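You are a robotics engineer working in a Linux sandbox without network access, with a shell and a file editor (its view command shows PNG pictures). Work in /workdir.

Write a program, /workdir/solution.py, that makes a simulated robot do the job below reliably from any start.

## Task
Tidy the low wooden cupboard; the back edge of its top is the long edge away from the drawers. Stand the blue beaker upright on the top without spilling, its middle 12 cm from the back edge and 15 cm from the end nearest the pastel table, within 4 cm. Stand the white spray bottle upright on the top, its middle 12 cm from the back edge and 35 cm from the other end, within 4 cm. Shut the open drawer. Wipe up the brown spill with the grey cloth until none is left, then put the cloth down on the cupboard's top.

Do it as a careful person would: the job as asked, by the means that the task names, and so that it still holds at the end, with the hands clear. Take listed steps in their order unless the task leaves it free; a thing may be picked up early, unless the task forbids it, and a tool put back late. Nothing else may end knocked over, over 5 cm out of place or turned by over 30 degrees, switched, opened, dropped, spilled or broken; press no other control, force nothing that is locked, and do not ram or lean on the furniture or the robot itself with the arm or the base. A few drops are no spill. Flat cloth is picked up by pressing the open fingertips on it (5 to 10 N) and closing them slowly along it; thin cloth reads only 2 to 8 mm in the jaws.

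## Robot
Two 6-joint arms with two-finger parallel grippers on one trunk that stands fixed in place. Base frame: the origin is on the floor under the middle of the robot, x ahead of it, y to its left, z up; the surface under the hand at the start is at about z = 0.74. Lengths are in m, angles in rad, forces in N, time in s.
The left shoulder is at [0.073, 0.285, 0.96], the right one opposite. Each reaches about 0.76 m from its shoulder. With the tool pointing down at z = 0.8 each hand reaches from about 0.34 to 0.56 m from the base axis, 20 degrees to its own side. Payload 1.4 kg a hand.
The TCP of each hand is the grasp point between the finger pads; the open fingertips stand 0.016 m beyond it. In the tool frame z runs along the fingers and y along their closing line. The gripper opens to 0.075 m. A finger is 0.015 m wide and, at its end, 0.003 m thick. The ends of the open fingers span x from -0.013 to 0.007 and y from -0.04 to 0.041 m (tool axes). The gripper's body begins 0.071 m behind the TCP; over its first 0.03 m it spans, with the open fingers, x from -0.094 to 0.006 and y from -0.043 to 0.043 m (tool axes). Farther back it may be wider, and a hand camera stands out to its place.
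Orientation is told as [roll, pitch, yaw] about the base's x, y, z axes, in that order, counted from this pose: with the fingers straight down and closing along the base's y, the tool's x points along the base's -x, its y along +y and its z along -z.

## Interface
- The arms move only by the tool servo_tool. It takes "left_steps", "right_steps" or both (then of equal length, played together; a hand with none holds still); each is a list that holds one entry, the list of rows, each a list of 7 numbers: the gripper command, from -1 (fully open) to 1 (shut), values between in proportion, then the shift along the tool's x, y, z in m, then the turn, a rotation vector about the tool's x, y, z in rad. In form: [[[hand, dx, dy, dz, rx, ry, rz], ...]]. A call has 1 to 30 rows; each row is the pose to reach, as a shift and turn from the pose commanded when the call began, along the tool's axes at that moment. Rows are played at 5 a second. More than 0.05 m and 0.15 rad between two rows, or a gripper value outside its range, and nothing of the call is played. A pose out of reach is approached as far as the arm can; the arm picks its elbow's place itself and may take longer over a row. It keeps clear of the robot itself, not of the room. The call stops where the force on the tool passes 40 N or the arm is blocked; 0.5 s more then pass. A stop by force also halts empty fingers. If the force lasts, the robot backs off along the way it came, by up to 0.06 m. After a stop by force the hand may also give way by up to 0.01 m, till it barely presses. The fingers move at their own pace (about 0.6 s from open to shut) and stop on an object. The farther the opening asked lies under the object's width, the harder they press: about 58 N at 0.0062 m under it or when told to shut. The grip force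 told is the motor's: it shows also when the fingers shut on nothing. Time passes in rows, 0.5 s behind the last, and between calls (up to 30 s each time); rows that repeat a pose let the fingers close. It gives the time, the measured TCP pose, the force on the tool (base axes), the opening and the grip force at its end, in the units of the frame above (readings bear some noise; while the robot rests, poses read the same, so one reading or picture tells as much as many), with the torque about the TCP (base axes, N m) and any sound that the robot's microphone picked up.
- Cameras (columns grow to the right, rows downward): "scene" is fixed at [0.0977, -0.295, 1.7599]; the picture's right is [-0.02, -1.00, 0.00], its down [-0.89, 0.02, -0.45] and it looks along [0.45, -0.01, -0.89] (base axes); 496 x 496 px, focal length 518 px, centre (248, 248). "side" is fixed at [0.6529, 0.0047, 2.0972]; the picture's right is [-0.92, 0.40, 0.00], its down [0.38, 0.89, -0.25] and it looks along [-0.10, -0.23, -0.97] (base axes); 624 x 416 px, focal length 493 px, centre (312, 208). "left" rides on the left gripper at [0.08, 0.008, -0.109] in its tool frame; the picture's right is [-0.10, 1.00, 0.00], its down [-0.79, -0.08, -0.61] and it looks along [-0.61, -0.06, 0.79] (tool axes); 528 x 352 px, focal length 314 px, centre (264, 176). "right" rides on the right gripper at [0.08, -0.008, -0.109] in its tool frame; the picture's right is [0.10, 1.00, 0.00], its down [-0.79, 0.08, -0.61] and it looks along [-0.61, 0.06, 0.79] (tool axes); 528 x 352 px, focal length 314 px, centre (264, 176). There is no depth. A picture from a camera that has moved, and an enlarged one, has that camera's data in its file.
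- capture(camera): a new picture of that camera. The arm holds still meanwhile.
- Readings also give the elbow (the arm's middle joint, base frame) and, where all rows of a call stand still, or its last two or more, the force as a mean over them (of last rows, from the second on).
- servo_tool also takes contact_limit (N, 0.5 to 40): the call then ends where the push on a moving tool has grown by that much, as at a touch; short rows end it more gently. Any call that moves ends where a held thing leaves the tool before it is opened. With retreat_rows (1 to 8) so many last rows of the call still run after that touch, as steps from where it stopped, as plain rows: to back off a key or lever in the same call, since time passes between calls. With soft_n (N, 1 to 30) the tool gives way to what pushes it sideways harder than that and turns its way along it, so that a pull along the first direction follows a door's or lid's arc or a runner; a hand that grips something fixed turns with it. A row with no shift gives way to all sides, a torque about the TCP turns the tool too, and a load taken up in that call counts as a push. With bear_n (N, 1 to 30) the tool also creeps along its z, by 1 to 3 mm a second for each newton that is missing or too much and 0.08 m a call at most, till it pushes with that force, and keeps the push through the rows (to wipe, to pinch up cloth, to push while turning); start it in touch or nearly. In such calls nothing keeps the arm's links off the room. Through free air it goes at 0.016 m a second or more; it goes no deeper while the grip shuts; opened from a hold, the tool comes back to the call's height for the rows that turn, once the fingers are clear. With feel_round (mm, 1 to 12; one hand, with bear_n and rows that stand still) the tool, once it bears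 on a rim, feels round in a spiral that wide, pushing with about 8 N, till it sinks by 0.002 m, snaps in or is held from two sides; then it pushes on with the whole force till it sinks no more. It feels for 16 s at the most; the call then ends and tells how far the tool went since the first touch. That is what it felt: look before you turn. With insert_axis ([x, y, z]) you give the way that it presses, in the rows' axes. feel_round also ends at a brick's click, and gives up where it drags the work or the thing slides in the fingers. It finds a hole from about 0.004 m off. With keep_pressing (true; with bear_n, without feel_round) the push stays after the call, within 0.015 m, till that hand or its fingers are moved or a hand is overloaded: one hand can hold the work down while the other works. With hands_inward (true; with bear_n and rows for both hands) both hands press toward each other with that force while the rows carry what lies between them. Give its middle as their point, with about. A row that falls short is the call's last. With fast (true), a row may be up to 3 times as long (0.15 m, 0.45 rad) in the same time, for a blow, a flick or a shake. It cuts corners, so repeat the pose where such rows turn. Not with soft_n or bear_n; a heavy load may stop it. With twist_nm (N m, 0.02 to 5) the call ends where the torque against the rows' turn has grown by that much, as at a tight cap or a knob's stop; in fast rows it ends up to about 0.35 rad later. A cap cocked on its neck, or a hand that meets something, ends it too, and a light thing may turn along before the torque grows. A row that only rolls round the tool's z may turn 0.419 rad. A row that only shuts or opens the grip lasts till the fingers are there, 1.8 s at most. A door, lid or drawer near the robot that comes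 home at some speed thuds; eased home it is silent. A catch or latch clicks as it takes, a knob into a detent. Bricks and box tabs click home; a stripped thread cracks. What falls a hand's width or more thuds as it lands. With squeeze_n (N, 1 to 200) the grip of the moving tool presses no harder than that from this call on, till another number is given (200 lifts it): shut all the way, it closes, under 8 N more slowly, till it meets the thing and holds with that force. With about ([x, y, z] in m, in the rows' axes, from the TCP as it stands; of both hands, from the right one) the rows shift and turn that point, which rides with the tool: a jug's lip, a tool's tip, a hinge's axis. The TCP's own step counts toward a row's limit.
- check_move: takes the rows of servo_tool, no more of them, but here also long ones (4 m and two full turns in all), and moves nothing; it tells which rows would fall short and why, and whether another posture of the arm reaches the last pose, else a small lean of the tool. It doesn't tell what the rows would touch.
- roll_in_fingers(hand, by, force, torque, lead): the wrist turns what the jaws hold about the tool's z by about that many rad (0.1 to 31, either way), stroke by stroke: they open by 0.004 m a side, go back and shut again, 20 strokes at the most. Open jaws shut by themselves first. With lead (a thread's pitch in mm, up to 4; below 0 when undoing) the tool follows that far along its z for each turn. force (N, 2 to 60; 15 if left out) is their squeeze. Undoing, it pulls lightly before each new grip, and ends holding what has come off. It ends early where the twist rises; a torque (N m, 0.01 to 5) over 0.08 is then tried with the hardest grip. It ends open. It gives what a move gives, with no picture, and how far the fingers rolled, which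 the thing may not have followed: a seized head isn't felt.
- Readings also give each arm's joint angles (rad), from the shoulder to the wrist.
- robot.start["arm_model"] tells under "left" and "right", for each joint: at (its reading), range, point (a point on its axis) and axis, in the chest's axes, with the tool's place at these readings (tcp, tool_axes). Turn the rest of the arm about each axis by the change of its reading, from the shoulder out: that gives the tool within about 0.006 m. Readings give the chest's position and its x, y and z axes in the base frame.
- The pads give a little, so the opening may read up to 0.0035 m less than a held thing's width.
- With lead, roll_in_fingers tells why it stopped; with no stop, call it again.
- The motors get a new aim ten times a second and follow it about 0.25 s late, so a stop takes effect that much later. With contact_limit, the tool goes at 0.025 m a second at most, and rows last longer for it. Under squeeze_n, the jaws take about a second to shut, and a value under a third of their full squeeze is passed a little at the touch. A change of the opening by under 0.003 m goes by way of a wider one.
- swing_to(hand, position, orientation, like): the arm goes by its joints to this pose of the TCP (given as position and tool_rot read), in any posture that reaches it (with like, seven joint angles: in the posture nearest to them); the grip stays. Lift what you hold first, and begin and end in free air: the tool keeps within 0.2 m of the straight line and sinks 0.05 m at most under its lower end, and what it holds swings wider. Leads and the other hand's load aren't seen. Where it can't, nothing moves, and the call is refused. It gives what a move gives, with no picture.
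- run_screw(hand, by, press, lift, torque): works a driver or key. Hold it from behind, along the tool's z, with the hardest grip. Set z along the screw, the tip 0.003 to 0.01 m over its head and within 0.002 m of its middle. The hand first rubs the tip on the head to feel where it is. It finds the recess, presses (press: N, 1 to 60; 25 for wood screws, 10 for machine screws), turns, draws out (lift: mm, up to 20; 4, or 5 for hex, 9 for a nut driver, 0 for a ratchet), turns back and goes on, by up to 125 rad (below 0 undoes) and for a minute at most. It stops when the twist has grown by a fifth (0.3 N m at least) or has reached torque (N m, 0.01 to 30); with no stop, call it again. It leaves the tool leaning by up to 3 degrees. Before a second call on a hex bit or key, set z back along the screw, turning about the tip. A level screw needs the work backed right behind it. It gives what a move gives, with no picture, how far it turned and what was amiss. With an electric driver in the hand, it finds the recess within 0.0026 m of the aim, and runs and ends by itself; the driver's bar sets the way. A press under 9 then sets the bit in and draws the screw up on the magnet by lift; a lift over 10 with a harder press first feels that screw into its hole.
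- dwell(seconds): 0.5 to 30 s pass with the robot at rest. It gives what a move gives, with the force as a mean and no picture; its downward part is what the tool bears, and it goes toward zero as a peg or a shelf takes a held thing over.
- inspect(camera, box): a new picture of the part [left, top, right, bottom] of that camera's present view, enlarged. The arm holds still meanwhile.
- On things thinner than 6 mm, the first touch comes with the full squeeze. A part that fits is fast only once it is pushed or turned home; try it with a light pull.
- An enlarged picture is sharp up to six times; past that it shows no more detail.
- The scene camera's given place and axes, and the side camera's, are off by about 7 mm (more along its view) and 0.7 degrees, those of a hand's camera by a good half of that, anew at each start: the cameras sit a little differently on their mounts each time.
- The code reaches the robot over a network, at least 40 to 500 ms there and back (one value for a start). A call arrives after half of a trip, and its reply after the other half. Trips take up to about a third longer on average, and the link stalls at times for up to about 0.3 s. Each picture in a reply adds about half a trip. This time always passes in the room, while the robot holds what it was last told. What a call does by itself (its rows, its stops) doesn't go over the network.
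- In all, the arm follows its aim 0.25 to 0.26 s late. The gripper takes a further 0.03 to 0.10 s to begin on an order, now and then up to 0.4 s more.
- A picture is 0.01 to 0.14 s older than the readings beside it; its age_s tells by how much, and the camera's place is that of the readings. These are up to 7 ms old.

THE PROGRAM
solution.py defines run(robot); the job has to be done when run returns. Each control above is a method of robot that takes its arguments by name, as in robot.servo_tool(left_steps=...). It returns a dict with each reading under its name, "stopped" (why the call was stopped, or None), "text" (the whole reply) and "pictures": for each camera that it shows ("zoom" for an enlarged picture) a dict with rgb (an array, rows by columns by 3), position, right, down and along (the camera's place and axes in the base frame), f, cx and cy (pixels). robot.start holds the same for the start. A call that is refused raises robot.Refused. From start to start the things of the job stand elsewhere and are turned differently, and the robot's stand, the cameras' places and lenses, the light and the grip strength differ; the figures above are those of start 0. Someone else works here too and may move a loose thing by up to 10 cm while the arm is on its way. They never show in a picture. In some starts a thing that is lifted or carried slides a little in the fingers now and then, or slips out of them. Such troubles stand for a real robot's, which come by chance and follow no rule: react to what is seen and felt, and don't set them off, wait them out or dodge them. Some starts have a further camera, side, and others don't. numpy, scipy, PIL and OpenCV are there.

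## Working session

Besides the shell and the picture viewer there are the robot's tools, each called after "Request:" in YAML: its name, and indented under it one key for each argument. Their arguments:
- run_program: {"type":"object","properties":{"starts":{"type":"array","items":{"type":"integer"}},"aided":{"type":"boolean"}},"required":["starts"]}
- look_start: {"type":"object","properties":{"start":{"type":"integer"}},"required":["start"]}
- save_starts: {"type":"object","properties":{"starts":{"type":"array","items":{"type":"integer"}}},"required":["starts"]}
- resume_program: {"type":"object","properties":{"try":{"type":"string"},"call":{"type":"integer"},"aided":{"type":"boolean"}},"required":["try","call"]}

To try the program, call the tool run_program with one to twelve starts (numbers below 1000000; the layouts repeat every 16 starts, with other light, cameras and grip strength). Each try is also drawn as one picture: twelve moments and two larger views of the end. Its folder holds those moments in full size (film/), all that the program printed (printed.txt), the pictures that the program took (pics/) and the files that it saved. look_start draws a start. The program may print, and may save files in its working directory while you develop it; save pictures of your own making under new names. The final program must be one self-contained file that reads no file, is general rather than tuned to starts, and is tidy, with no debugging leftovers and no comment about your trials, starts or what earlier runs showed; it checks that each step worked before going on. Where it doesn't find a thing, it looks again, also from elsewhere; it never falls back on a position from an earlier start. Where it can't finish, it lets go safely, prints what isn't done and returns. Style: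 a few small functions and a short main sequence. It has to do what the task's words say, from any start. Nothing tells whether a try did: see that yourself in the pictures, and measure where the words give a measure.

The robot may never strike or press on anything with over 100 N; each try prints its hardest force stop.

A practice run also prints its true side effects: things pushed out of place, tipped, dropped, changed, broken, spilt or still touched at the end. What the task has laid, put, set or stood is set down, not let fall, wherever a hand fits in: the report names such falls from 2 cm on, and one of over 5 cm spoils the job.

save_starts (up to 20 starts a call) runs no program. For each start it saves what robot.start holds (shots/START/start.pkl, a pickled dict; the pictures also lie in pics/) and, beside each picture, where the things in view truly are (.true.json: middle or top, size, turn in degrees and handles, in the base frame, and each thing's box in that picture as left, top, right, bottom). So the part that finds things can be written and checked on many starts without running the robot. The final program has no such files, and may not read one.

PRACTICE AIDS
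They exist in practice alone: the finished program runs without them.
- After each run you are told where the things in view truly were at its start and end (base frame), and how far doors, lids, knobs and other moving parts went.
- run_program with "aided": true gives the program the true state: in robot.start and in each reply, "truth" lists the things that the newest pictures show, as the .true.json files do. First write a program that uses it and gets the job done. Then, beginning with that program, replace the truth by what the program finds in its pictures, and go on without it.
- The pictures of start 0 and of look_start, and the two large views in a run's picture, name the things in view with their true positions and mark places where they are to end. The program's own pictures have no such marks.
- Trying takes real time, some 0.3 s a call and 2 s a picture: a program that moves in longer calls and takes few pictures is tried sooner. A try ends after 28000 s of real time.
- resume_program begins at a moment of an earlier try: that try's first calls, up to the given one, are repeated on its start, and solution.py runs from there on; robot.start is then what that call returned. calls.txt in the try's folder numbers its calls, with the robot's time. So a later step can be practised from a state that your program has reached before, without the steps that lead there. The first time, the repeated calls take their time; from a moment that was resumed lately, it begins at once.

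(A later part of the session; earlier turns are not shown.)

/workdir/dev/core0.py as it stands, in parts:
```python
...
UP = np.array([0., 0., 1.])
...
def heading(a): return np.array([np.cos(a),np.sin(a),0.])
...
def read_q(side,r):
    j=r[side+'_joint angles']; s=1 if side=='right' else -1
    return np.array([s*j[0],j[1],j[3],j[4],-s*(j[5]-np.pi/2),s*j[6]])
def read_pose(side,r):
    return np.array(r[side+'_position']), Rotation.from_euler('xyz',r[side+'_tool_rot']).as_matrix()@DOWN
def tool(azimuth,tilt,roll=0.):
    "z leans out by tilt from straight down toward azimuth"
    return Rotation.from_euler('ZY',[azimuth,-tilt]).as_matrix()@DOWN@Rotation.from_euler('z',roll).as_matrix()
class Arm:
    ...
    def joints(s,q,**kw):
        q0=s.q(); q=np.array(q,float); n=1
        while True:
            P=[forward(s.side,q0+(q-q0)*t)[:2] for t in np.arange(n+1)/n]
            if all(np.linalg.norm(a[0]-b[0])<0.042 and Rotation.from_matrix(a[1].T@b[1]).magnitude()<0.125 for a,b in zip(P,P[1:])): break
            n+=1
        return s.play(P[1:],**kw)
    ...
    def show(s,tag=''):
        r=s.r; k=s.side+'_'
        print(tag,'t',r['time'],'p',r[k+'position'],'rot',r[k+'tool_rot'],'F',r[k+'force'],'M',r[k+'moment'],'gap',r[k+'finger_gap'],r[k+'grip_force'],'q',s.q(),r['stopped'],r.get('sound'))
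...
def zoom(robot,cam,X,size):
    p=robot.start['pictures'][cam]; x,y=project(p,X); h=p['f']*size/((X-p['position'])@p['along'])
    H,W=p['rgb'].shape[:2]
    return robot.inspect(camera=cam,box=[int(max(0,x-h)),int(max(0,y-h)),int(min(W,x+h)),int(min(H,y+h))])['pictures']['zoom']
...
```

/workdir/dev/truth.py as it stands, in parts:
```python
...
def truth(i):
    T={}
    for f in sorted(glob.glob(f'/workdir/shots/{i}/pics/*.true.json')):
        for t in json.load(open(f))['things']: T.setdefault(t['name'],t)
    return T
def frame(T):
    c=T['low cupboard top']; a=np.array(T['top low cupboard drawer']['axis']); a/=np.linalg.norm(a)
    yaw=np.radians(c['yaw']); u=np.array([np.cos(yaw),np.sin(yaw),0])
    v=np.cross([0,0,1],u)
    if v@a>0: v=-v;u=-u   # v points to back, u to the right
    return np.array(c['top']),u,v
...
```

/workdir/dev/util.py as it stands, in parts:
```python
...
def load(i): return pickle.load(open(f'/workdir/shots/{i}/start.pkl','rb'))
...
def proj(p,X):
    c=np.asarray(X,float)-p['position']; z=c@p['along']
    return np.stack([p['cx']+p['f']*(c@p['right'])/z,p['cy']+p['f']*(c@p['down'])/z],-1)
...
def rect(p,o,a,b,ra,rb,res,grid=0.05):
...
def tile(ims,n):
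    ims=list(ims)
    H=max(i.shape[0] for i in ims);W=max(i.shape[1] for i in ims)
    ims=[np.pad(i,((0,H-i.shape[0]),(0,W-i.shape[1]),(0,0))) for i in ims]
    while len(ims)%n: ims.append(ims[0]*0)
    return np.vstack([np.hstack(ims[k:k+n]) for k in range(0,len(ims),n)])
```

View /workdir/dev/v.png

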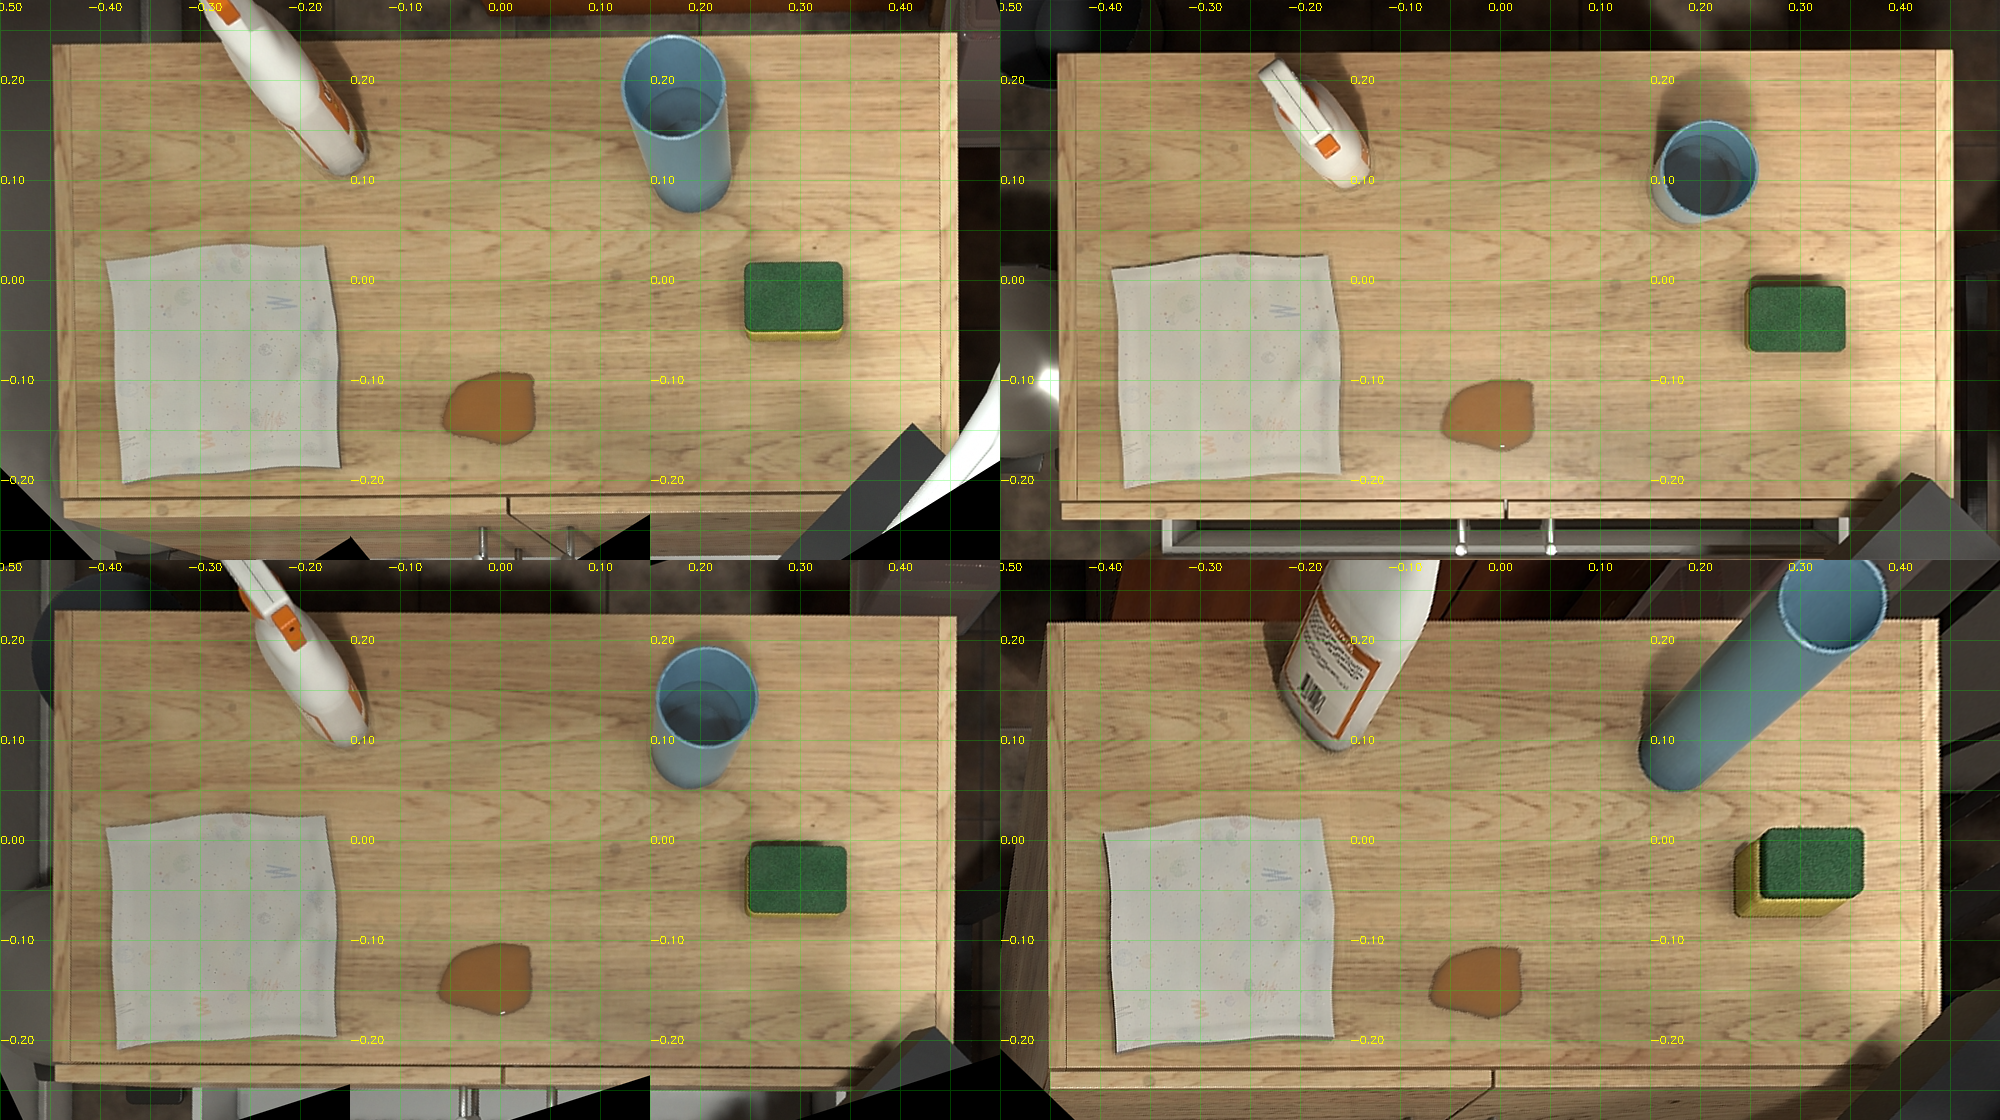

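```bash
cd /workdir/dev; cat > pnp.py <<'E'
from util import *
from core0 import read_pose,read_q
from scipy.spatial.transform import Rotation as Ro
from scipy.optimize import least_squares
def hp(im):
    g=np.log(cv2.cvtColor(im,cv2.COLOR_BGR2GRAY).astype(np.float32)+5); return np.clip(128+1500*(cv2.GaussianBlur(g,(0,0),1.5)-cv2.GaussianBlur(g,(0,0),7)),0,255).astype(np.uint8)
def mkref():
    log=pickle.load(open(f'/workdir/runs/004_start2/log.pkl','rb')); o,u,v=frame(truth(2))
    t=[l[1] for l in log if l[0]=='tile']; o=o+0.0045*u+0.002*v
    return np.hstack([rect(t[1],o,u,v,(-.5,-.15),(-.28,.28),0.001,0)[:,:350],rect(t[3],o,u,v,(-.15,.15),(-.28,.28),0.001,0)[:,:300],rect(t[5],o,u,v,(.15,.5),(-.28,.28),0.001,0)[:,:350]])
REF=hp(mkref()); sift=cv2.SIFT_create(contrastThreshold=0.02); K0,D0=sift.detectAndCompute(REF,None)
def truecam(p,o,u,v):
    p0=p
    for it in range(2):
        im=hp(rect(p,o,u,v,(-.5,.5),(-.28,.28),0.001,0))
        K,D=sift.detectAndCompute(im,None)
        m=[a for a,b in cv2.BFMatcher().knnMatch(D,D0,k=2) if a.distance<0.85*b.distance]
        A=np.array([K[a.queryIdx].pt for a in m]);B=np.array([K0[a.trainIdx].pt for a in m])
        ok=np.linalg.norm(A-B,axis=1)<(70 if it==0 else 8); A,B=A[ok],B[ok]
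        if len(A)<8: return None
        H,inl=cv2.findHomography(A,B,cv2.RANSAC,2.0); inl=inl[:,0]>0
        W=lambda P:o+(P[:,:1]*0.001-0.5)*u+(0.28-P[:,1:]*0.001)*v
        px=proj(p,W(A[inl])); X=W(B[inl])
        def mod(x):
            R=Ro.from_rotvec(x[:3]).as_matrix()
            return dict(p0,position=p0['position']+x[3:],right=R@p0['right'],down=R@p0['down'],along=R@p0['along'])
        s=least_squares(lambda x:(proj(mod(x),X)-px).ravel(),np.zeros(6),loss='soft_l1')
        p=mod(s.x)
    return p,s.x,inl.sum(),np.sqrt((s.fun**2).mean())
if __name__=='__main__':
  for st in (2,18):
    log=pickle.load(open(f'../runs/004_start{st}/log.pkl','rb'))
    o,u,v=frame(truth(st))
    for l in log:
        if l[0]!='hand': continue
        r=truecam(l[1],o,u,v)
        if r is None: print('none'); continue
        p,x,n,e=r; pos,R=read_pose('right',l[2]); dR=Ro.from_rotvec(x[:3]).as_matrix()
        tcp=p['position']+dR@(pos-l[1]['position'])
        print(st,read_q('right',l[2]).round(2),n,round(e,2),'rot base',np.degrees(x[:3]).round(1),'tool',np.degrees(R.T@x[:3]).round(1),'tcp err base',(1000*(tcp-pos)).round(0),'tool',(1000*R.T@(tcp-pos)).round(0))
E
python3 pnp.py
```

```text
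2 [ 0.09  0.28  1.61  1.04 -0.   -0.01] 542 0.3 rot base [ 0.6  1.4 -2.5] tool [-0.2  1.3  2.6] tcp err base [-3. -3. -1.] tool [ 3. -3.  0.]
2 [ 0.1   0.6   1.15  1.09 -0.   -0.01] 512 0.29 rot base [ 0.8  1.6 -2.5] tool [-0.2  1.5  2.6] tcp err base [-4. -4. -2.] tool [ 4. -3.  1.]
2 [ 0.1   0.65  1.47  0.72 -0.   -0.  ] 385 0.4 rot base [ 0.8  1.5 -2.5] tool [-0.2  1.5  2.6] tcp err base [-3. -4. -1.] tool [ 4. -4. -0.]
2 [0.4  0.67 1.45 0.72 0.   0.01] 57 0.55 rot base [-1.1  2.1 -2.3] tool [0.8 2.3 2.2] tcp err base [-3. -7. -1.] tool [ 5. -5. -1.]
2 [ 0.1   0.66  1.48  0.72 -0.   -0.  ] 360 0.38 rot base [ 0.7  1.6 -2.3] tool [-0.2  1.5  2.5] tcp err base [-4. -2. -2.] tool [ 4. -2.  0.]
2 [0.01 0.6  1.57 0.67 0.02 0.91] 344 0.41 rot base [ 0.8  1.5 -2.2] tool [1.1 1.  2.4] tcp err base [ 0.  1. -1.] tool [1. 0. 1.]
2 [ 0.18  0.59  1.59  0.65 -0.02 -0.9 ] 161 0.42 rot base [ 0.7  1.8 -2.4] tool [-1.5  0.9  2.6] tcp err base [-4. -9. -2.] tool [10. -0.  1.]
2 [ 0.11  0.63  1.48  0.72 -0.01 -0.  ] 391 0.38 rot base [ 0.8  1.5 -2.1] tool [-0.3  1.4  2.3] tcp err base [-3. -2. -1.] tool [ 4. -1.  0.]
2 [0.29 0.75 1.18 0.62 0.01 0.  ] 239 0.4 rot base [ 0.4  1.3 -1.9] tool [0.5 1.2 2. ] tcp err base [-6. -6. -8.] tool [11. -4.  2.]
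2 [0.3  0.75 1.17 0.61 0.   0.  ] 244 0.37 rot base [ 0.3  1.4 -2. ] tool [0.5 1.2 2.1] tcp err base [-5. -6. -8.] tool [10. -4.  3.]
2 [ 0.11  0.31  1.6   1.03 -0.    0.  ] 518 0.31 rot base [ 0.6  1.4 -2.3] tool [-0.2  1.3  2.4] tcp err base [-3. -2. -1.] tool [ 3. -2.  1.]
18 [ 0.1   0.27  1.61  1.05 -0.    0.  ] 434 0.33 rot base [ 0.6  1.7 -2.5] tool [-0.2  1.7  2.7] tcp err base [-0. -4. -6.] tool [ 2. -4.  6.]
18 [ 0.1   0.6   1.14  1.1  -0.    0.  ] 441 0.31 rot base [ 0.8  1.9 -2.5] tool [-0.2  1.8  2.7] tcp err base [-0. -4. -7.] tool [ 3. -3.  6.]
18 [ 0.1   0.66  1.45  0.72 -0.    0.  ] 325 0.37 rot base [ 0.8  1.9 -2.3] tool [-0.3  1.9  2.5] tcp err base [-0. -2. -6.] tool [ 2. -2.  6.]
18 [0.4  0.66 1.47 0.72 0.   0.  ] 50 0.59 rot base [-1.3  2.4 -2.4] tool [1.  2.7 2.2] tcp err base [ 0. -6. -7.] tool [ 4. -5.  7.]
18 [ 0.1   0.66  1.48  0.72 -0.   -0.  ] 277 0.41 rot base [ 0.7  2.  -2.2] tool [-0.3  1.9  2.4] tcp err base [-1. -2. -6.] tool [ 2. -2.  6.]
18 [0.02 0.6  1.57 0.67 0.02 0.92] 305 0.39 rot base [ 1.2  1.7 -2.1] tool [1.  1.4 2.4] tcp err base [ 3. -0. -6.] tool [-1.  0.  7.]
18 [ 0.18  0.59  1.59  0.65 -0.02 -0.91] 132 0.37 rot base [ 0.4  2.  -2.5] tool [-1.6  1.2  2.6] tcp err base [-1. -7. -7.] tool [ 8. -0.  7.]
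18 [ 0.1   0.64  1.47  0.72 -0.   -0.01] 331 0.45 rot base [ 0.8  1.9 -2.1] tool [-0.3  1.8  2.3] tcp err base [-0. -1. -7.] tool [ 3. -1.  6.]
18 [0.29 0.75 1.18 0.62 0.   0.  ] 186 0.38 rot base [-0.1  1.9 -2.1] tool [0.8 1.9 2. ] tcp err base [ -1.  -5. -12.] tool [ 9. -4.  9.]
18 [0.3  0.76 1.17 0.62 0.   0.  ] 198 0.42 rot base [ 0.3  1.8 -2. ] tool [0.4 1.7 2.2] tcp err base [ -1.  -6. -12.] tool [ 9. -5.  8.]
18 [0.11 0.3  1.61 1.03 0.   0.  ] 441 0.32 rot base [ 0.6  1.8 -2.2] tool [-0.3  1.7  2.4] tcp err base [-0. -2. -6.] tool [ 2. -2.  6.]
```

```bash
cd /workdir/dev; cat > exp2.py <<'E'
def run(robot):
    T={t['name']:t for t in robot.start['truth']}
    log=[]
    for n,s in(('cleaning spray',0.17),('water beaker',0.11)):
        for c in('scene','side'):
            log.append((n,zoom(robot,c,np.array(T[n]['centre']),s)))
    log.append(('head',zoom(robot,'side',np.array(T['cleaning spray']['centre'])+0.08*UP,0.09)))
    pickle.dump(log,open('log.pkl','wb'))
E
cat core0.py exp2.py > ../solution.py
```

```text
(no output)
```

Request:
run_program:
  starts: [6,8,14]
  aided: true

```text
start 6: the program ran to its end; ended at 2 s after 5 calls; force stops 0; side effects: none; picture: runs/005_start6/film.png
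truly, at the start (base frame, m): water beaker middle [0.251, -0.696, 0.805], turned -136.0 degrees; low cupboard top top [0.3, -0.515, 0.74], turned -180.0 degrees; cleaning spray middle [0.59, -0.638, 0.875], turned 19.0 degrees; top low cupboard drawer middle [0.3, -0.325, 0.355], slid to 0.1 (shut 0.0, open 0.365); dusting rag middle [0.578, -0.422, 0.743]; sponge middle [0.185, -0.47, 0.756]
truly, at the end (base frame, m): water beaker middle [0.251, -0.696, 0.805], turned -136.0 degrees; low cupboard top top [0.3, -0.515, 0.74], turned -180.0 degrees; cleaning spray middle [0.59, -0.638, 0.875], turned 19.0 degrees; top low cupboard drawer middle [0.3, -0.325, 0.355], slid to 0.1 (shut 0.0, open 0.365); dusting rag middle [0.578, -0.422, 0.743]; sponge middle [0.185, -0.47, 0.756]
truly, parts that move: top low cupboard drawer slides from 0 (shut) to 365 (open) mm: 100 at the start, 100 to 100 on the way, 100 at the end

start 8: the program ran to its end; ended at 4 s after 5 calls; force stops 0; side effects: none; picture: runs/005_start8/film.png
truly, at the start (base frame, m): water beaker middle [0.575, -0.541, 0.805], turned 29.0 degrees; low cupboard top top [0.576, -0.364, 0.74], turned -135.0 degrees; cleaning spray middle [0.824, -0.208, 0.875], turned -145.0 degrees; top low cupboard drawer middle [0.442, -0.23, 0.355], slid to 0.1 (shut 0.0, open 0.365); dusting rag middle [0.708, -0.102, 0.743]; sponge middle [0.437, -0.508, 0.756]; right low cupboard door middle [0.251, -0.355, 0.61], turned to 0.0 degrees (shut 0.0, open 108.0)
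truly, at the end (base frame, m): water beaker middle [0.575, -0.541, 0.805], turned 29.0 degrees; low cupboard top top [0.576, -0.364, 0.74], turned -135.0 degrees; cleaning spray middle [0.824, -0.208, 0.875], turned -145.0 degrees; top low cupboard drawer middle [0.442, -0.23, 0.355], slid to 0.1 (shut 0.0, open 0.365); dusting rag middle [0.708, -0.102, 0.743]; sponge middle [0.437, -0.508, 0.756]; right low cupboard door middle [0.251, -0.355, 0.61], turned to 0.0 degrees (shut 0.0, open 108.0)
truly, parts that move: top low cupboard drawer slides from 0 (shut) to 365 (open) mm: 100 at the start, 100 to 100 on the way, 100 at the end; right low cupboard door turns from 0 (shut) to 108 (open) degrees: 0 at the start, 0 to 0 on the way, 0 at the end

start 14: the program ran to its end; ended at 2 s after 5 calls; force stops 0; side effects: none; picture: runs/005_start14/film.png
truly, at the start (base frame, m): water beaker middle [0.157, -0.627, 0.805], turned 105.0 degrees; low cupboard top top [0.3, -0.515, 0.74], turned -180.0 degrees; cleaning spray middle [0.698, -0.602, 0.875], turned -131.0 degrees; top low cupboard drawer middle [0.3, -0.325, 0.355], slid to 0.1 (shut 0.0, open 0.365); dusting rag middle [0.578, -0.422, 0.743]; sponge middle [0.055, -0.47, 0.756]
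truly, at the end (base frame, m): water beaker middle [0.157, -0.627, 0.805], turned 105.0 degrees; low cupboard top top [0.3, -0.515, 0.74], turned -180.0 degrees; cleaning spray middle [0.698, -0.602, 0.875], turned -131.0 degrees; top low cupboard drawer middle [0.3, -0.325, 0.355], slid to 0.1 (shut 0.0, open 0.365); dusting rag middle [0.578, -0.422, 0.743]; sponge middle [0.055, -0.47, 0.756]
truly, parts that move: top low cupboard drawer slides from 0 (shut) to 365 (open) mm: 100 at the start, 100 to 100 on the way, 100 at the end
```

```bash
cd /workdir/dev; python3 - <<'E'
from util import *
from core0 import heading
g=lambda im:(255*(im/255.)**0.7).astype(np.uint8)
ims=[]
for st in (6,8,14):
    log=pickle.load(open(f'../runs/005_start{st}/log.pkl','rb')); T=truth(st); t=T['cleaning spray']
    c=np.array(t['centre']); c[2]=0.74; a=heading(np.radians(t['yaw'])+np.pi)
    ims.append(g(rect(log[1][1],c,a,[0,0,1],(-.1,.1),(-.04,.3),0.0005,grid=0.01)))
log=pickle.load(open(f'../runs/005_start6/log.pkl','rb')); T=truth(6); t=T['water beaker']; c=np.array(t['centre']); c[2]=.74
p=log[3][1]; d=c-p['position']; a=np.cross(d,[0,0,1]); a/=np.linalg.norm(a)
ims.append(g(rect(p,c,a,[0,0,1],(-.1,.1),(-.04,.3),0.0005,grid=0.01)))
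a=tile(ims,4)
b=tile([g(pickle.load(open(f'../runs/005_start{st}/log.pkl','rb'))[4][1]['rgb'][:,50:583,::-1]) for st in (6,8,14)],3)
cv2.imwrite('v.png',tile([a,b],1)[:1100])
E
```

```text
(no output)
```

View /workdir/dev/v.png

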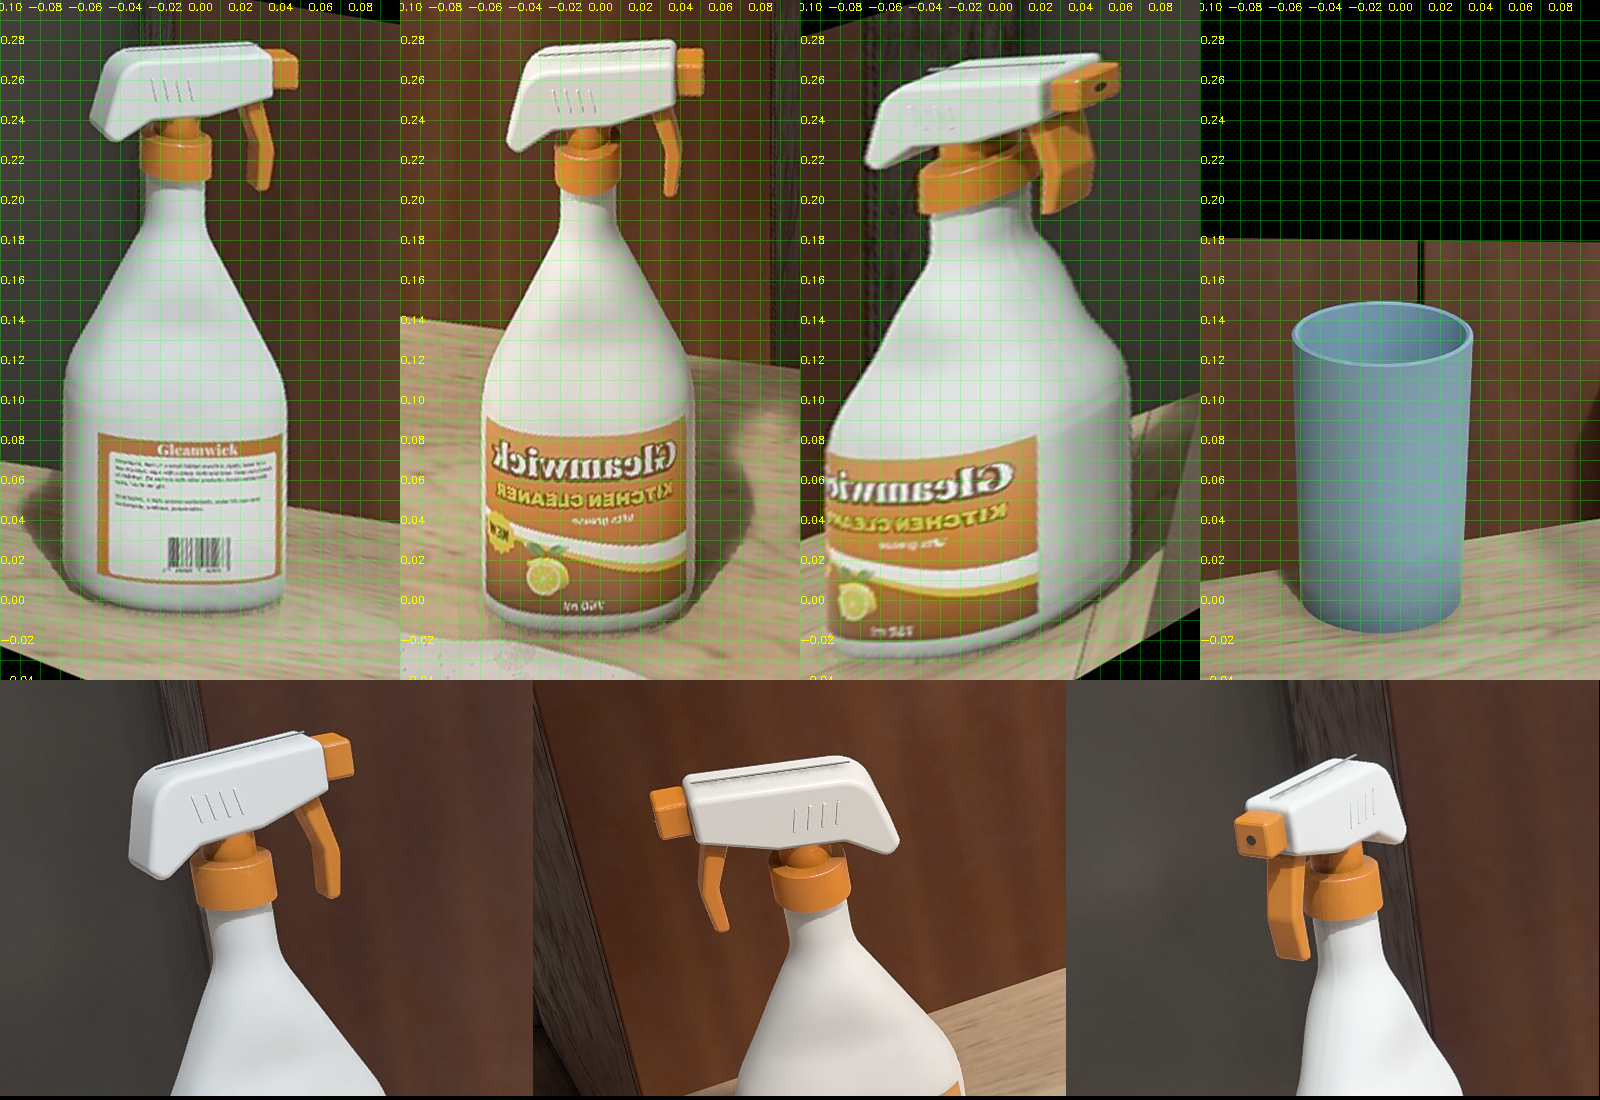

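```bash
cd /workdir/dev; cat > p1_model.py <<'E'
import itertools

import cv2
import numpy as np
from scipy.spatial.transform import Rotation

UP = np.array([0.0, 0.0, 1.0])
TOP = 0.74                                    # height of the cupboard's top
END, BACK, FRONT = 0.45, 0.235, -0.235        # its edges in its own frame: x to the right, y to the back
DRAWER_LOW, DRAWER_HIGH = 0.285, 0.48


class Trouble(Exception):
    """A step did not work out."""


# ---------------------------------------------------------------- poses (4 x 4, base frame)

def pose(position, yaw=0.0):
    result = np.eye(4)
    result[:3, :3] = Rotation.from_euler('z', yaw).as_matrix()
    result[:3, 3] = position
    return result


def tool_pose(position, yaw, tilt, roll=0.0):
    """The fingers lean out from straight down by tilt, toward the heading yaw."""
    result = pose(position)
    result[:3, :3] = Rotation.from_euler('ZYZ', [yaw, np.pi - tilt, roll]).as_matrix()
    return result


def place(frame, points):
    return np.asarray(points, float) @ frame[:3, :3].T + frame[:3, 3]


def local(frame, points):
    return (np.asarray(points, float) - frame[:3, 3]) @ frame[:3, :3]


def shifted(frame, shift):
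    return pose(shift) @ frame


def heading(angle):
    return np.stack([np.cos(angle), np.sin(angle), 0 * angle], -1)


def bearing(vector):
    return np.arctan2(vector[1], vector[0])


def between(start, end, step=0.02, turn=0.08):
    """Poses on the straight way from start (left out) to end."""
    shift = end[:3, 3] - start[:3, 3]
    spin = Rotation.from_matrix(end[:3, :3] @ start[:3, :3].T).as_rotvec()
    count = int(max(np.linalg.norm(shift) / step, np.linalg.norm(spin) / turn)) + 1
    parts = np.arange(1, count + 1)[:, None] / count
    way = np.tile(start, (count, 1, 1))
    way[:, :3, :3] = Rotation.from_rotvec(parts * spin).as_matrix() @ start[:3, :3]
    way[:, :3, 3] += parts * shift
    return way


def through(*corners, step=0.02):
    return np.concatenate([between(a, b, step) for a, b in zip(corners, corners[1:])])


# ---------------------------------------------------------------- the arm's model
# A posture is (yaw, shoulder, elbow, wrist pitch, wrist bend, roll), alike for both arms.

SHOULDER = {'left': np.array([0.06, 0.3, 0.96]), 'right': np.array([0.06, -0.3, 0.96])}
HUB, UPPER, FORE, KINK, WRIST, HAND, CRANK = 0.02, 0.264, 0.2522, 0.2402, 0.074, 0.1663, 0.044
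LOWEST = np.array([-2.5, -1.45, KINK, -1.48, -1.45, -1.98])
HIGHEST = np.array([2.5, 2.0, 2.95, 1.48, 1.45, 1.98])
BODY_BALLS = np.array([[-0.044, 0, -0.125, 0.034], [-0.085, 0, -0.09, 0.022], [0.085, 0, -0.117, 0.02],
                       [0.05, 0, -0.118, 0.012], [0.015, 0, -0.118, 0.012]]
                      + [[x, y, -0.075, 0.017] for x in (-0.008, -0.044, -0.08) for y in (-0.03, 0, 0.03)])
FINGER_BALLS = np.array([[0, 0.002, 0.01, 0.007], [-0.002, 0.004, -0.008, 0.009], [-0.016, 0.004, -0.008, 0.009],
                         [-0.004, 0.009, -0.03, 0.012], [-0.036, 0.009, -0.03, 0.012], [-0.007, 0.014, -0.053, 0.015],
                         [-0.044, 0.014, -0.053, 0.015], [-0.08, 0.008, -0.055, 0.013]])


def forward(side, postures):
    """The tool poses of postures, and balls (x, y, z, radius) that cover the arm's links."""
    yaw, shoulder, elbow, pitch, bend, roll = np.atleast_2d(postures).T[..., None]
    out, across = heading(yaw[:, 0]), heading(yaw[:, 0] + np.pi / 2)

    def link(angle):
        return np.sin(angle) * out + np.cos(angle) * UP

    root = SHOULDER[side] + HUB * out
    knee = root + UPPER * link(shoulder)
    wrist = knee + FORE * link(shoulder + elbow - KINK)
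    along, under = link(shoulder + elbow + pitch), link(shoulder + elbow + pitch + np.pi / 2)
    centre = wrist + WRIST * along
    z = np.cos(bend) * along + np.sin(bend) * across
    x = np.cos(roll) * under + np.sin(roll) * np.cross(z, under)
    tools = np.tile(np.eye(4), (len(z), 1, 1))
    tools[:, :3] = np.stack([x, np.cross(z, x), z, centre + HAND * z + CRANK * x], -1)
    bracket = knee + 0.06 * link(shoulder + elbow - np.pi / 2)
    balls = [(root + t * (knee - root), 0.04) for t in (0.5, 0.75)] + [(knee, 0.05)]
    balls += [(bracket + t * (wrist - bracket), 0.042) for t in np.linspace(0, 1, 6)]
    balls += [(centre, 0.04), (centre - 0.055 * under, 0.04)]
    return tools, np.stack([np.column_stack([c, np.full(len(c), r)]) for c, r in balls], 1)


def inverse(side, tools):
    """The postures for tool poses, or None if one of them is out of reach."""
    x, _, z, position = np.reshape(tools, (-1, 4, 4))[:, :3].transpose(2, 0, 1)
    centre = position - HAND * z - CRANK * x - SHOULDER[side]
    yaw = bearing(centre.T)
    out, across = heading(yaw), heading(yaw + np.pi / 2)
    lean = (np.arctan2((z * out).sum(1), z[:, 2]) + 1) % (2 * np.pi) - 1
    far, high = (centre * out).sum(1) - HUB - WRIST * np.sin(lean), centre[:, 2] - WRIST * np.cos(lean)
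    cosine = (far ** 2 + high ** 2 - UPPER ** 2 - FORE ** 2) / (2 * UPPER * FORE)
    if np.abs(cosine).max() > 1:
        return None
    fold = np.arccos(cosine)
    shoulder = np.arctan2(far, high) - np.arctan2(FORE * np.sin(fold), UPPER + FORE * cosine)
    under = np.cos(lean)[:, None] * out - np.sin(lean)[:, None] * UP
    roll = np.arctan2((x * np.cross(z, under)).sum(1), (x * under).sum(1))
    bend = np.arcsin(np.clip((z * across).sum(1), -1, 1))
    postures = np.column_stack([yaw, shoulder, fold + KINK, lean - shoulder - fold - KINK, bend, roll])
    return postures if np.all((postures >= LOWEST) & (postures <= HIGHEST)) else None


def arm_balls(side, postures, gap, fingers=True):
    """Balls that cover the arm and its hand, for each posture."""
    tools, links = forward(side, postures)
    finger = FINGER_BALLS[FINGER_BALLS[:, 2] < (1 if fingers else -0.05)] + [0, gap / 2, 0, 0]
    hand = np.tile(np.vstack([BODY_BALLS, finger, finger * [1, -1, 1, 1]]), (len(tools), 1, 1))
    hand[..., :3] = hand[..., :3] @ tools[:, :3, :3].transpose(0, 2, 1) + tools[:, None, :3, 3]
    return np.concatenate([links, hand], 1)


# ---------------------------------------------------------------- keeping clear
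# An obstacle is (frame, lowest corner, highest corner).

TRUNK = [(np.eye(4), (-0.06, -0.42, 0.855), (0.18, 0.42, 0.9)),
         (np.eye(4), (-0.04, -0.1, 0.0), (0.16, 0.1, 0.86)),
         (np.eye(4), (-0.06, -0.04, 0.9), (0.02, 0.04, 1.6))]


def furniture(top, drawer):
    """The cupboard with its handles and drawer, and the bounds of the free room around it."""
    high = DRAWER_HIGH - TOP
    return [(top, (-END, FRONT, -TOP), (END, BACK, 0)),
            (top, (-0.055, FRONT - 0.048, -0.22), (0.055, FRONT, -0.04)),
            (top, (-END, FRONT - drawer, -TOP), (END, FRONT, high)),
            (top, (-0.095, FRONT - drawer - 0.048, -0.37), (0.095, FRONT, -0.35)),
            (top, (-2, -2, -TOP), (-END - 0.2, 2, 2)),
            (top, (-2, BACK + 0.2, -TOP), (2, 2, 2)),
            (top, (END + 0.15, -2, -TOP), (2, 2, 0.2))]


def clearance(balls, obstacles):
    """For each posture's balls, the least distance to any obstacle."""
    least = np.full(balls.shape[:-1], np.inf)
    for frame, low, high in obstacles:
        points = local(frame, balls[..., :3])
        outside = np.maximum(low - points, points - high)
        least = np.minimum(least, np.linalg.norm(np.maximum(outside, 0), axis=-1) + np.minimum(outside.max(-1), 0))
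    return (least - balls[..., 3]).min(-1)


def sweep(start, end, step=0.05):
    return np.linspace(start, end, int(np.abs(end - start).max() / step) + 2)


def route(start, end, free, rng):
    """Corner postures of a free way from start to end: two trees grow toward each other."""
    trees = ([[start]], [[end]])
    target = end
    for turn in range(1500):
        tips = []
        for tree in trees if turn % 2 else trees[::-1]:
            branch = min(tree, key=lambda b: np.abs(b[-1] - target).sum())
            line = sweep(branch[-1], target)
            target = line[max(np.argmin(np.append(free(line), False)) - 1, 0)]
            tips.append(branch + [target])
            tree.append(tips[-1])
        if np.allclose(tips[0][-1], tips[1][-1]):
            first, second = tips if turn % 2 else tips[::-1]
            return shortened(first + second[::-1], free)
        target = np.clip(rng.uniform(-0.3, 1.3) * (end - start) + start + rng.normal(0, 0.7, 6), LOWEST + 0.1, HIGHEST - 0.1)
    raise Trouble('no free way for the arm')


def shortened(corners, free):
    line = np.concatenate([sweep(a, b, 0.2) for a, b in zip(corners, corners[1:])])
    kept = [0]
    while kept[-1] < len(line) - 1:
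        ends = range(len(line) - 1, kept[-1] + 1, -1)
        kept.append(next((k for k in ends if free(sweep(line[kept[-1]], line[k])).all()), kept[-1] + 1))
    return line[kept]
E
cat > feas.py <<'E'
from p1_model import *
from truth import truth,frame
np.set_printoptions(precision=3,suppress=True,linewidth=200)
def top_of(i):
    o,u,v=frame(truth(i)); return pose(o-0.008*v,bearing(u))
if __name__=='__main__':
  import core0
  for t in ((.3,.4,0.2),(1,1.2,-.5)): print(np.abs(tool_pose([0,0,0],*t)[:3,:3]-core0.tool(*t)).max())
  for i in (0,1,2,4,8,10):
    top=top_of(i); yaw0=bearing(top[:3,1]); res=[]
    for side in SHOULDER:
      for x,z,dy,tilt,roll in itertools.product(np.arange(-.4,.41,.05),(0.44,),np.radians([-45,-30,-15,0,15,30,45]),np.radians([30,40,50,60,70]),np.radians(np.arange(-180,180,30))):
        tip=place(top,[x,FRONT+0.015,z-TOP]); T=tool_pose(tip,yaw0+dy,tilt,roll); T=shifted(T,-0.016*T[:3,2])
        way=np.array([shifted(T,-d*top[:3,1]) for d in (0,0.015,0.06,0.115,0.16)])
        q=inverse(side,way)
        if q is None: continue
        b=arm_balls(side,q,0,False)
        c=min(clearance(b[1:2],furniture(top,0)+TRUNK).min(),clearance(b[3:],furniture(top,0.1)+TRUNK).min())
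        res.append((c,side,x,np.degrees([dy,tilt,roll]),q[0],q[-1]))
    res.sort(key=lambda r:-r[0]); print(i,len(res))
    for r in res[:4]+res[20:21]: print('  ',round(r[0],3),r[1],round(r[2],2),*r[3:])
E
time python3 feas.py
```

```text
2.220446049250313e-16
1.1102230246251565e-16
0 730
   -0.023 left -0.15 [ 15.  40. -30.] [-0.7976  1.9573  0.7616 -0.2568  0.1748 -0.7356] [-0.8039  1.7492  1.712  -0.9982  0.1788 -0.7407]
   -0.023 left -0.15 [-15.  40.  30.] [-0.791   1.9572  0.7626 -0.26   -0.1636  0.7216] [-0.794   1.7499  1.7122 -1.0027 -0.1617  0.7193]
   -0.023 left -0.2 [ 30.  30. -90.] [-0.7014  1.9639  0.7336 -0.0373  0.2144 -1.9576] [-0.6564  1.7427  1.7045 -0.7953  0.1934 -1.917 ]
   -0.023 left -0.15 [-15.  30.  90.] [-0.8358  1.9628  0.7436 -0.0787 -0.1051  1.7546] [-0.8628  1.7468  1.7069 -0.8283 -0.0918  1.731 ]
   -0.024 left -0.15 [ 15.  30. -90.] [-0.7531  1.9613  0.747  -0.0789  0.114  -1.7705] [-0.7358  1.7465  1.7086 -0.8274  0.1055 -1.7553]
1 751
   -0.011 left 0.15 [-45.  40.  30.] [-0.4712  1.7416  1.5791 -0.821   0.2961  0.1515] [-0.9538  1.7133  1.612  -0.6357  0.5518 -0.3001]
   -0.013 left 0.2 [-45.  40.  30.] [-0.511   1.7712  1.3486 -0.61    0.3198  0.1179] [-0.9316  1.7451  1.3795 -0.4472  0.542  -0.2768]
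   -0.014 left -0.4 [ -45.   30. -120.] [ 1.9228  1.7742  1.4085  0.1554 -0.4885 -0.1224] [ 2.4547  1.7858  1.4424  0.3333 -0.3227  0.4296]
   -0.014 left 0.05 [ 0. 30. 90.] [-0.5012  1.7198  1.5263 -0.2649  0.5006  0.3253] [-0.9997  1.7282  1.4558  0.0797  0.5104 -0.2462]
   -0.022 left -0.4 [-45.  30. -90.] [ 1.8593  1.7264  1.477   0.101  -0.4999  0.3301] [ 2.3943  1.7342  1.5514  0.2566 -0.3467  0.8946]
2 738
   -0.023 left -0.1 [ 15.  40. -30.] [-0.6911  1.9637  0.7485 -0.2619  0.1074 -0.6524] [-0.6423  1.7516  1.7032 -1.0079  0.0762 -0.6147]
   -0.023 left -0.1 [ 30.  40. -60.] [-0.7224  1.9529  0.8322 -0.2881  0.2898 -1.4105] [-0.6879  1.7889  1.7163 -1.0161  0.2689 -1.3818]
   -0.023 left -0.1 [-15.  40.  60.] [-0.7083  1.9522  0.842  -0.3221 -0.2153  1.3109] [-0.666   1.7908  1.7167 -1.0276 -0.2415  1.3451]
   -0.024 left -0.1 [ 30.  40. -30.] [-0.7415  1.9738  0.7084 -0.1805  0.3012 -0.9028] [-0.7188  1.742   1.6992 -0.9451  0.2876 -0.8838]
   -0.027 left -0.15 [ 45.  40. -60.] [-0.6734  1.9998  0.6921 -0.1308  0.4125 -1.5958] [-0.6143  1.7752  1.6765 -0.9113  0.3795 -1.5425]
4 746
   -0.016 right -0.1 [ 45.  50. -30.] [ 0.3816  1.78    1.6584 -0.7347 -0.7816  0.4605] [ 0.7778  1.8504  1.0786  0.2035 -0.8726  1.0353]
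   -0.017 right -0.1 [ 45.  40. -60.] [ 0.3584  1.7397  1.5963 -0.5288 -0.625  -0.0123] [ 0.7411  1.8514  1.0126  0.2404 -0.6973  0.4658]
   -0.017 right -0.15 [ 45.  40. -30.] [ 0.2585  1.7213  1.4797 -0.4587 -0.5891  0.3977] [ 0.6308  1.856   0.926   0.2311 -0.6882  0.8466]
   -0.019 right -0.1 [ 30.  40. -30.] [ 0.3079  1.6975  1.5425 -0.2761 -0.6788  0.7686] [ 0.6903  1.8674  0.8952  0.5173 -0.6866  1.2634]
   -0.028 right 0.1 [ 45.  30. -60.] [ 0.665   1.8142  2.1276 -0.8695 -0.5194  0.3847] [ 1.1379  1.6713  1.6779 -0.0108 -0.4885  0.9253]
8 726
   -0.017 right -0.1 [ 45.  40. -30.] [ 0.5126  1.7706  1.3511 -0.6116 -0.3207 -0.1166] [ 0.9335  1.7448  1.3804 -0.4466 -0.5429  0.2789]
   -0.02 right -0.1 [ 30.  40. -30.] [ 0.5494  1.7868  1.2257 -0.3949 -0.4849  0.1551] [ 0.9488  1.7752  1.1967 -0.1178 -0.6454  0.5903]
   -0.023 right -0.1 [30. 50.  0.] [ 0.5542  1.8189  1.3586 -0.7207 -0.592   0.5995] [ 0.9869  1.788   1.3228 -0.33   -0.8134  1.0919]
   -0.024 right -0.1 [ 45.  40. -60.] [ 0.5648  1.8091  1.3095 -0.5936 -0.3512 -0.5953] [ 0.9844  1.7929  1.2891 -0.375  -0.565  -0.1908]
   -0.028 right 0.1 [ -15.   30. -120.] [ 0.4938  1.7516  1.5646 -0.1918 -0.5233 -0.558 ] [ 1.041   1.7705  1.4678  0.1815 -0.4495  0.0578]
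10 751
   -0.011 right -0.15 [ 45.  40. -30.] [ 0.4712  1.7416  1.5791 -0.821  -0.2961 -0.1515] [ 0.9538  1.7133  1.612  -0.6357 -0.5518  0.3001]
   -0.013 right -0.2 [ 45.  40. -30.] [ 0.511   1.7712  1.3486 -0.61   -0.3198 -0.1179] [ 0.9316  1.7451  1.3795 -0.4472 -0.542   0.2768]
   -0.014 right 0.4 [ 45.  30. 120.] [-1.9228  1.7742  1.4085  0.1554  0.4885  0.1224] [-2.4547  1.7858  1.4424  0.3333  0.3227 -0.4296]
   -0.014 right -0.05 [  0.  30. -90.] [ 0.5012  1.7198  1.5263 -0.2649 -0.5006 -0.3253] [ 0.9997  1.7282  1.4558  0.0797 -0.5104  0.2462]
   -0.022 right 0.4 [45. 30. 90.] [-1.8593  1.7264  1.477   0.101   0.4999 -0.3301] [-2.3943  1.7342  1.5514  0.2566  0.3467 -0.8946]
real	1m14.296s
user	1m13.630s
sys	0m0.238s
```

```bash
cd /workdir/dev; cat > exp3.py <<'E'
def run(robot):
    R=Arm(robot,'right')
    for yaw in (-1.9,-1.57,-1.2,-0.8,-0.4,0,0.3,0.6,0.9,1.1):
      for el in (0.9,1.6):
        q0=R.q(); qs=[q0+(np.array([yaw,0.8,el,0.3,0,0])-q0)*t for t in (0.25,0.5,0.75,1)]
        qs+=[np.array([yaw,s,el,0.0,0,0]) for s in [1.1,1.4]+list(np.arange(1.55,2.06,0.025))]
        p0,R0=R.pose()
        rows=[[-1,*(R0.T@(p-p0)),*Rotation.from_matrix(R0.T@M).as_rotvec()] for p,M,_ in (forward('right',q) for q in qs)]
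        r=robot.check_move(right_steps=[[[float(v) for v in r] for r in rows]])
        import re
        m=re.search(r'row (\d+)',r['text'])
        print(yaw,el,'q1',qs[int(m.group(1))-1][1].round(3) if m else None,r['text'][r['text'].find('('):][:200])
E
cat core0.py exp3.py > ../solution.py
```

```text
(no output)
```

Request:
run_program:
  starts: [10]
  aided: true

```text
start 10: the program ran to its end; ended at 5 s after 20 calls; force stops 0; side effects: none; picture: runs/006_start10/film.png
truly, at the start (base frame, m): water beaker middle [0.631, -0.565, 0.805], turned -62.0 degrees; low cupboard top top [0.506, -0.435, 0.74], turned -135.0 degrees; cleaning spray middle [0.772, -0.385, 0.875], turned 63.0 degrees; top low cupboard drawer middle [0.371, -0.301, 0.355], slid to 0.1 (shut 0.0, open 0.365); dusting rag middle [0.637, -0.173, 0.743]; sponge middle [0.366, -0.511, 0.756]; right low cupboard door middle [0.181, -0.425, 0.61], turned to 0.0 degrees (shut 0.0, open 108.0)
truly, at the end (base frame, m): water beaker middle [0.631, -0.565, 0.805], turned -62.0 degrees; low cupboard top top [0.506, -0.435, 0.74], turned -135.0 degrees; cleaning spray middle [0.772, -0.385, 0.875], turned 63.0 degrees; top low cupboard drawer middle [0.371, -0.301, 0.355], slid to 0.1 (shut 0.0, open 0.365); dusting rag middle [0.637, -0.173, 0.743]; sponge middle [0.366, -0.511, 0.756]; right low cupboard door middle [0.181, -0.425, 0.61], turned to 0.0 degrees (shut 0.0, open 108.0)
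truly, parts that move: top low cupboard drawer slides from 0 (shut) to 365 (open) mm: 100 at the start, 100 to 100 on the way, 100 at the end; right low cupboard door turns from 0 (shut) to 108 (open) degrees: 0 at the start, 0 to 0 on the way, 0 at the end
-1.9 0.9 q1 None h
-1.9 1.6 q1 None h
-1.57 0.9 q1 None h
-1.57 1.6 q1 None h
-1.2 0.9 q1 None h
-1.2 1.6 q1 None h
-0.8 0.9 q1 None h
-0.8 1.6 q1 None h
-0.4 0.9 q1 None h
-0.4 1.6 q1 None h
0 0.9 q1 None h
0 1.6 q1 None h
0.3 0.9 q1 None h
0.3 1.6 q1 None h
0.6 0.9 q1 None h
0.6 1.6 q1 None h
0.9 0.9 q1 2.05 (row 27: the arm would meet the robot's body; short by 0.006 m and 0.0 rad; no clear posture reaches the last pose from here; it does with the tool turned by [0.262, 0.035, 0.035] rad about the base a
0.9 1.6 q1 2.05 (row 27: the arm would meet the robot's body; short by 0.006 m and 0.017 rad; no clear posture reaches the last pose from here; it does with the tool turned by [0.244, 0.017, -0.087] rad about the bas
1.1 0.9 q1 0.8 (row 4: the arm would meet the other arm; short by 0.051 m and 0.087 rad; no clear posture reaches the last pose from here)
1.1 1.6 q1 1.7 (row 13: the arm would meet the robot's body; short by 0.016 m and 0.035 rad; no clear posture reaches the last pose from here; it does with the tool turned by [0.244, 0.052, -0.087] rad about the bas
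```

```bash
cd /workdir; cat $(ls -d runs/* | tail -1)/printed.txt
```

```text
-1.9 0.9 q1 None h
-1.9 1.6 q1 None h
-1.57 0.9 q1 None h
-1.57 1.6 q1 None h
-1.2 0.9 q1 None h
-1.2 1.6 q1 None h
-0.8 0.9 q1 None h
-0.8 1.6 q1 None h
-0.4 0.9 q1 None h
-0.4 1.6 q1 None h
0 0.9 q1 None h
0 1.6 q1 None h
0.3 0.9 q1 None h
0.3 1.6 q1 None h
0.6 0.9 q1 None h
0.6 1.6 q1 None h
0.9 0.9 q1 2.05 (row 27: the arm would meet the robot's body; short by 0.006 m and 0.0 rad; no clear posture reaches the last pose from here; it does with the tool turned by [0.262, 0.035, 0.035] rad about the base a
0.9 1.6 q1 2.05 (row 27: the arm would meet the robot's body; short by 0.006 m and 0.017 rad; no clear posture reaches the last pose from here; it does with the tool turned by [0.244, 0.017, -0.087] rad about the bas
1.1 0.9 q1 0.8 (row 4: the arm would meet the other arm; short by 0.051 m and 0.087 rad; no clear posture reaches the last pose from here)
1.1 1.6 q1 1.7 (row 13: the arm would meet the robot's body; short by 0.016 m and 0.035 rad; no clear posture reaches the last pose from here; it does with the tool turned by [0.244, 0.052, -0.087] rad about the bas
```

```bash
cd /workdir/dev; cat > exp4.py <<'E'
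def run(robot):
    L=Arm(robot,'left'); log=[]
    L.joints([0,0,1.8,0.5,0,0]); L.joints([1.57,0,1.8,0.5,0,0])
    for q in ([1.57,1.57,0.8,0,0,0],[1.57,1.7,0.8,0,0,0]):
        L.joints(q); L.joints(q); L.show()
        for X,s in(([0.06,0.42,0.95],0.16),([0.06,0.6,0.9],0.35)):
            log.append((zoom(robot,'side',np.array(X),s),L.q()))
    pickle.dump(log,open('log.pkl','wb'))
E
cat core0.py exp4.py > ../solution.py; python3 - <<'E'
from util import *
for i in range(36):
    p=load(i)['pictures']['side']; xy=proj(p,[0.06,0.55,0.92])
    if 0<xy[0]<624 and 0<xy[1]<416: print(i,p['position'],xy)
E
```

```text
1 [ 0.8057 -0.9064  1.4227] [197.9496 135.3032]
4 [0.7838 1.3341 2.2393] [504.4848 366.7476]
7 [ 0.6615 -0.7315  1.6629] [115.5539 138.5907]
9 [ 0.9636 -0.26    1.9048] [220.1562 110.5453]
17 [ 0.7344 -0.2611  1.6147] [164.5524 142.9251]
23 [ 0.8658 -0.365   1.4012] [163.9454 124.6658]
25 [ 1.2515 -0.4654  2.1386] [248.0888 113.1305]
26 [ 0.0626 -1.4198  2.1434] [101.3945   9.999 ]
33 [ 0.6137 -0.5802  1.3593] [117.7864 138.7162]
```

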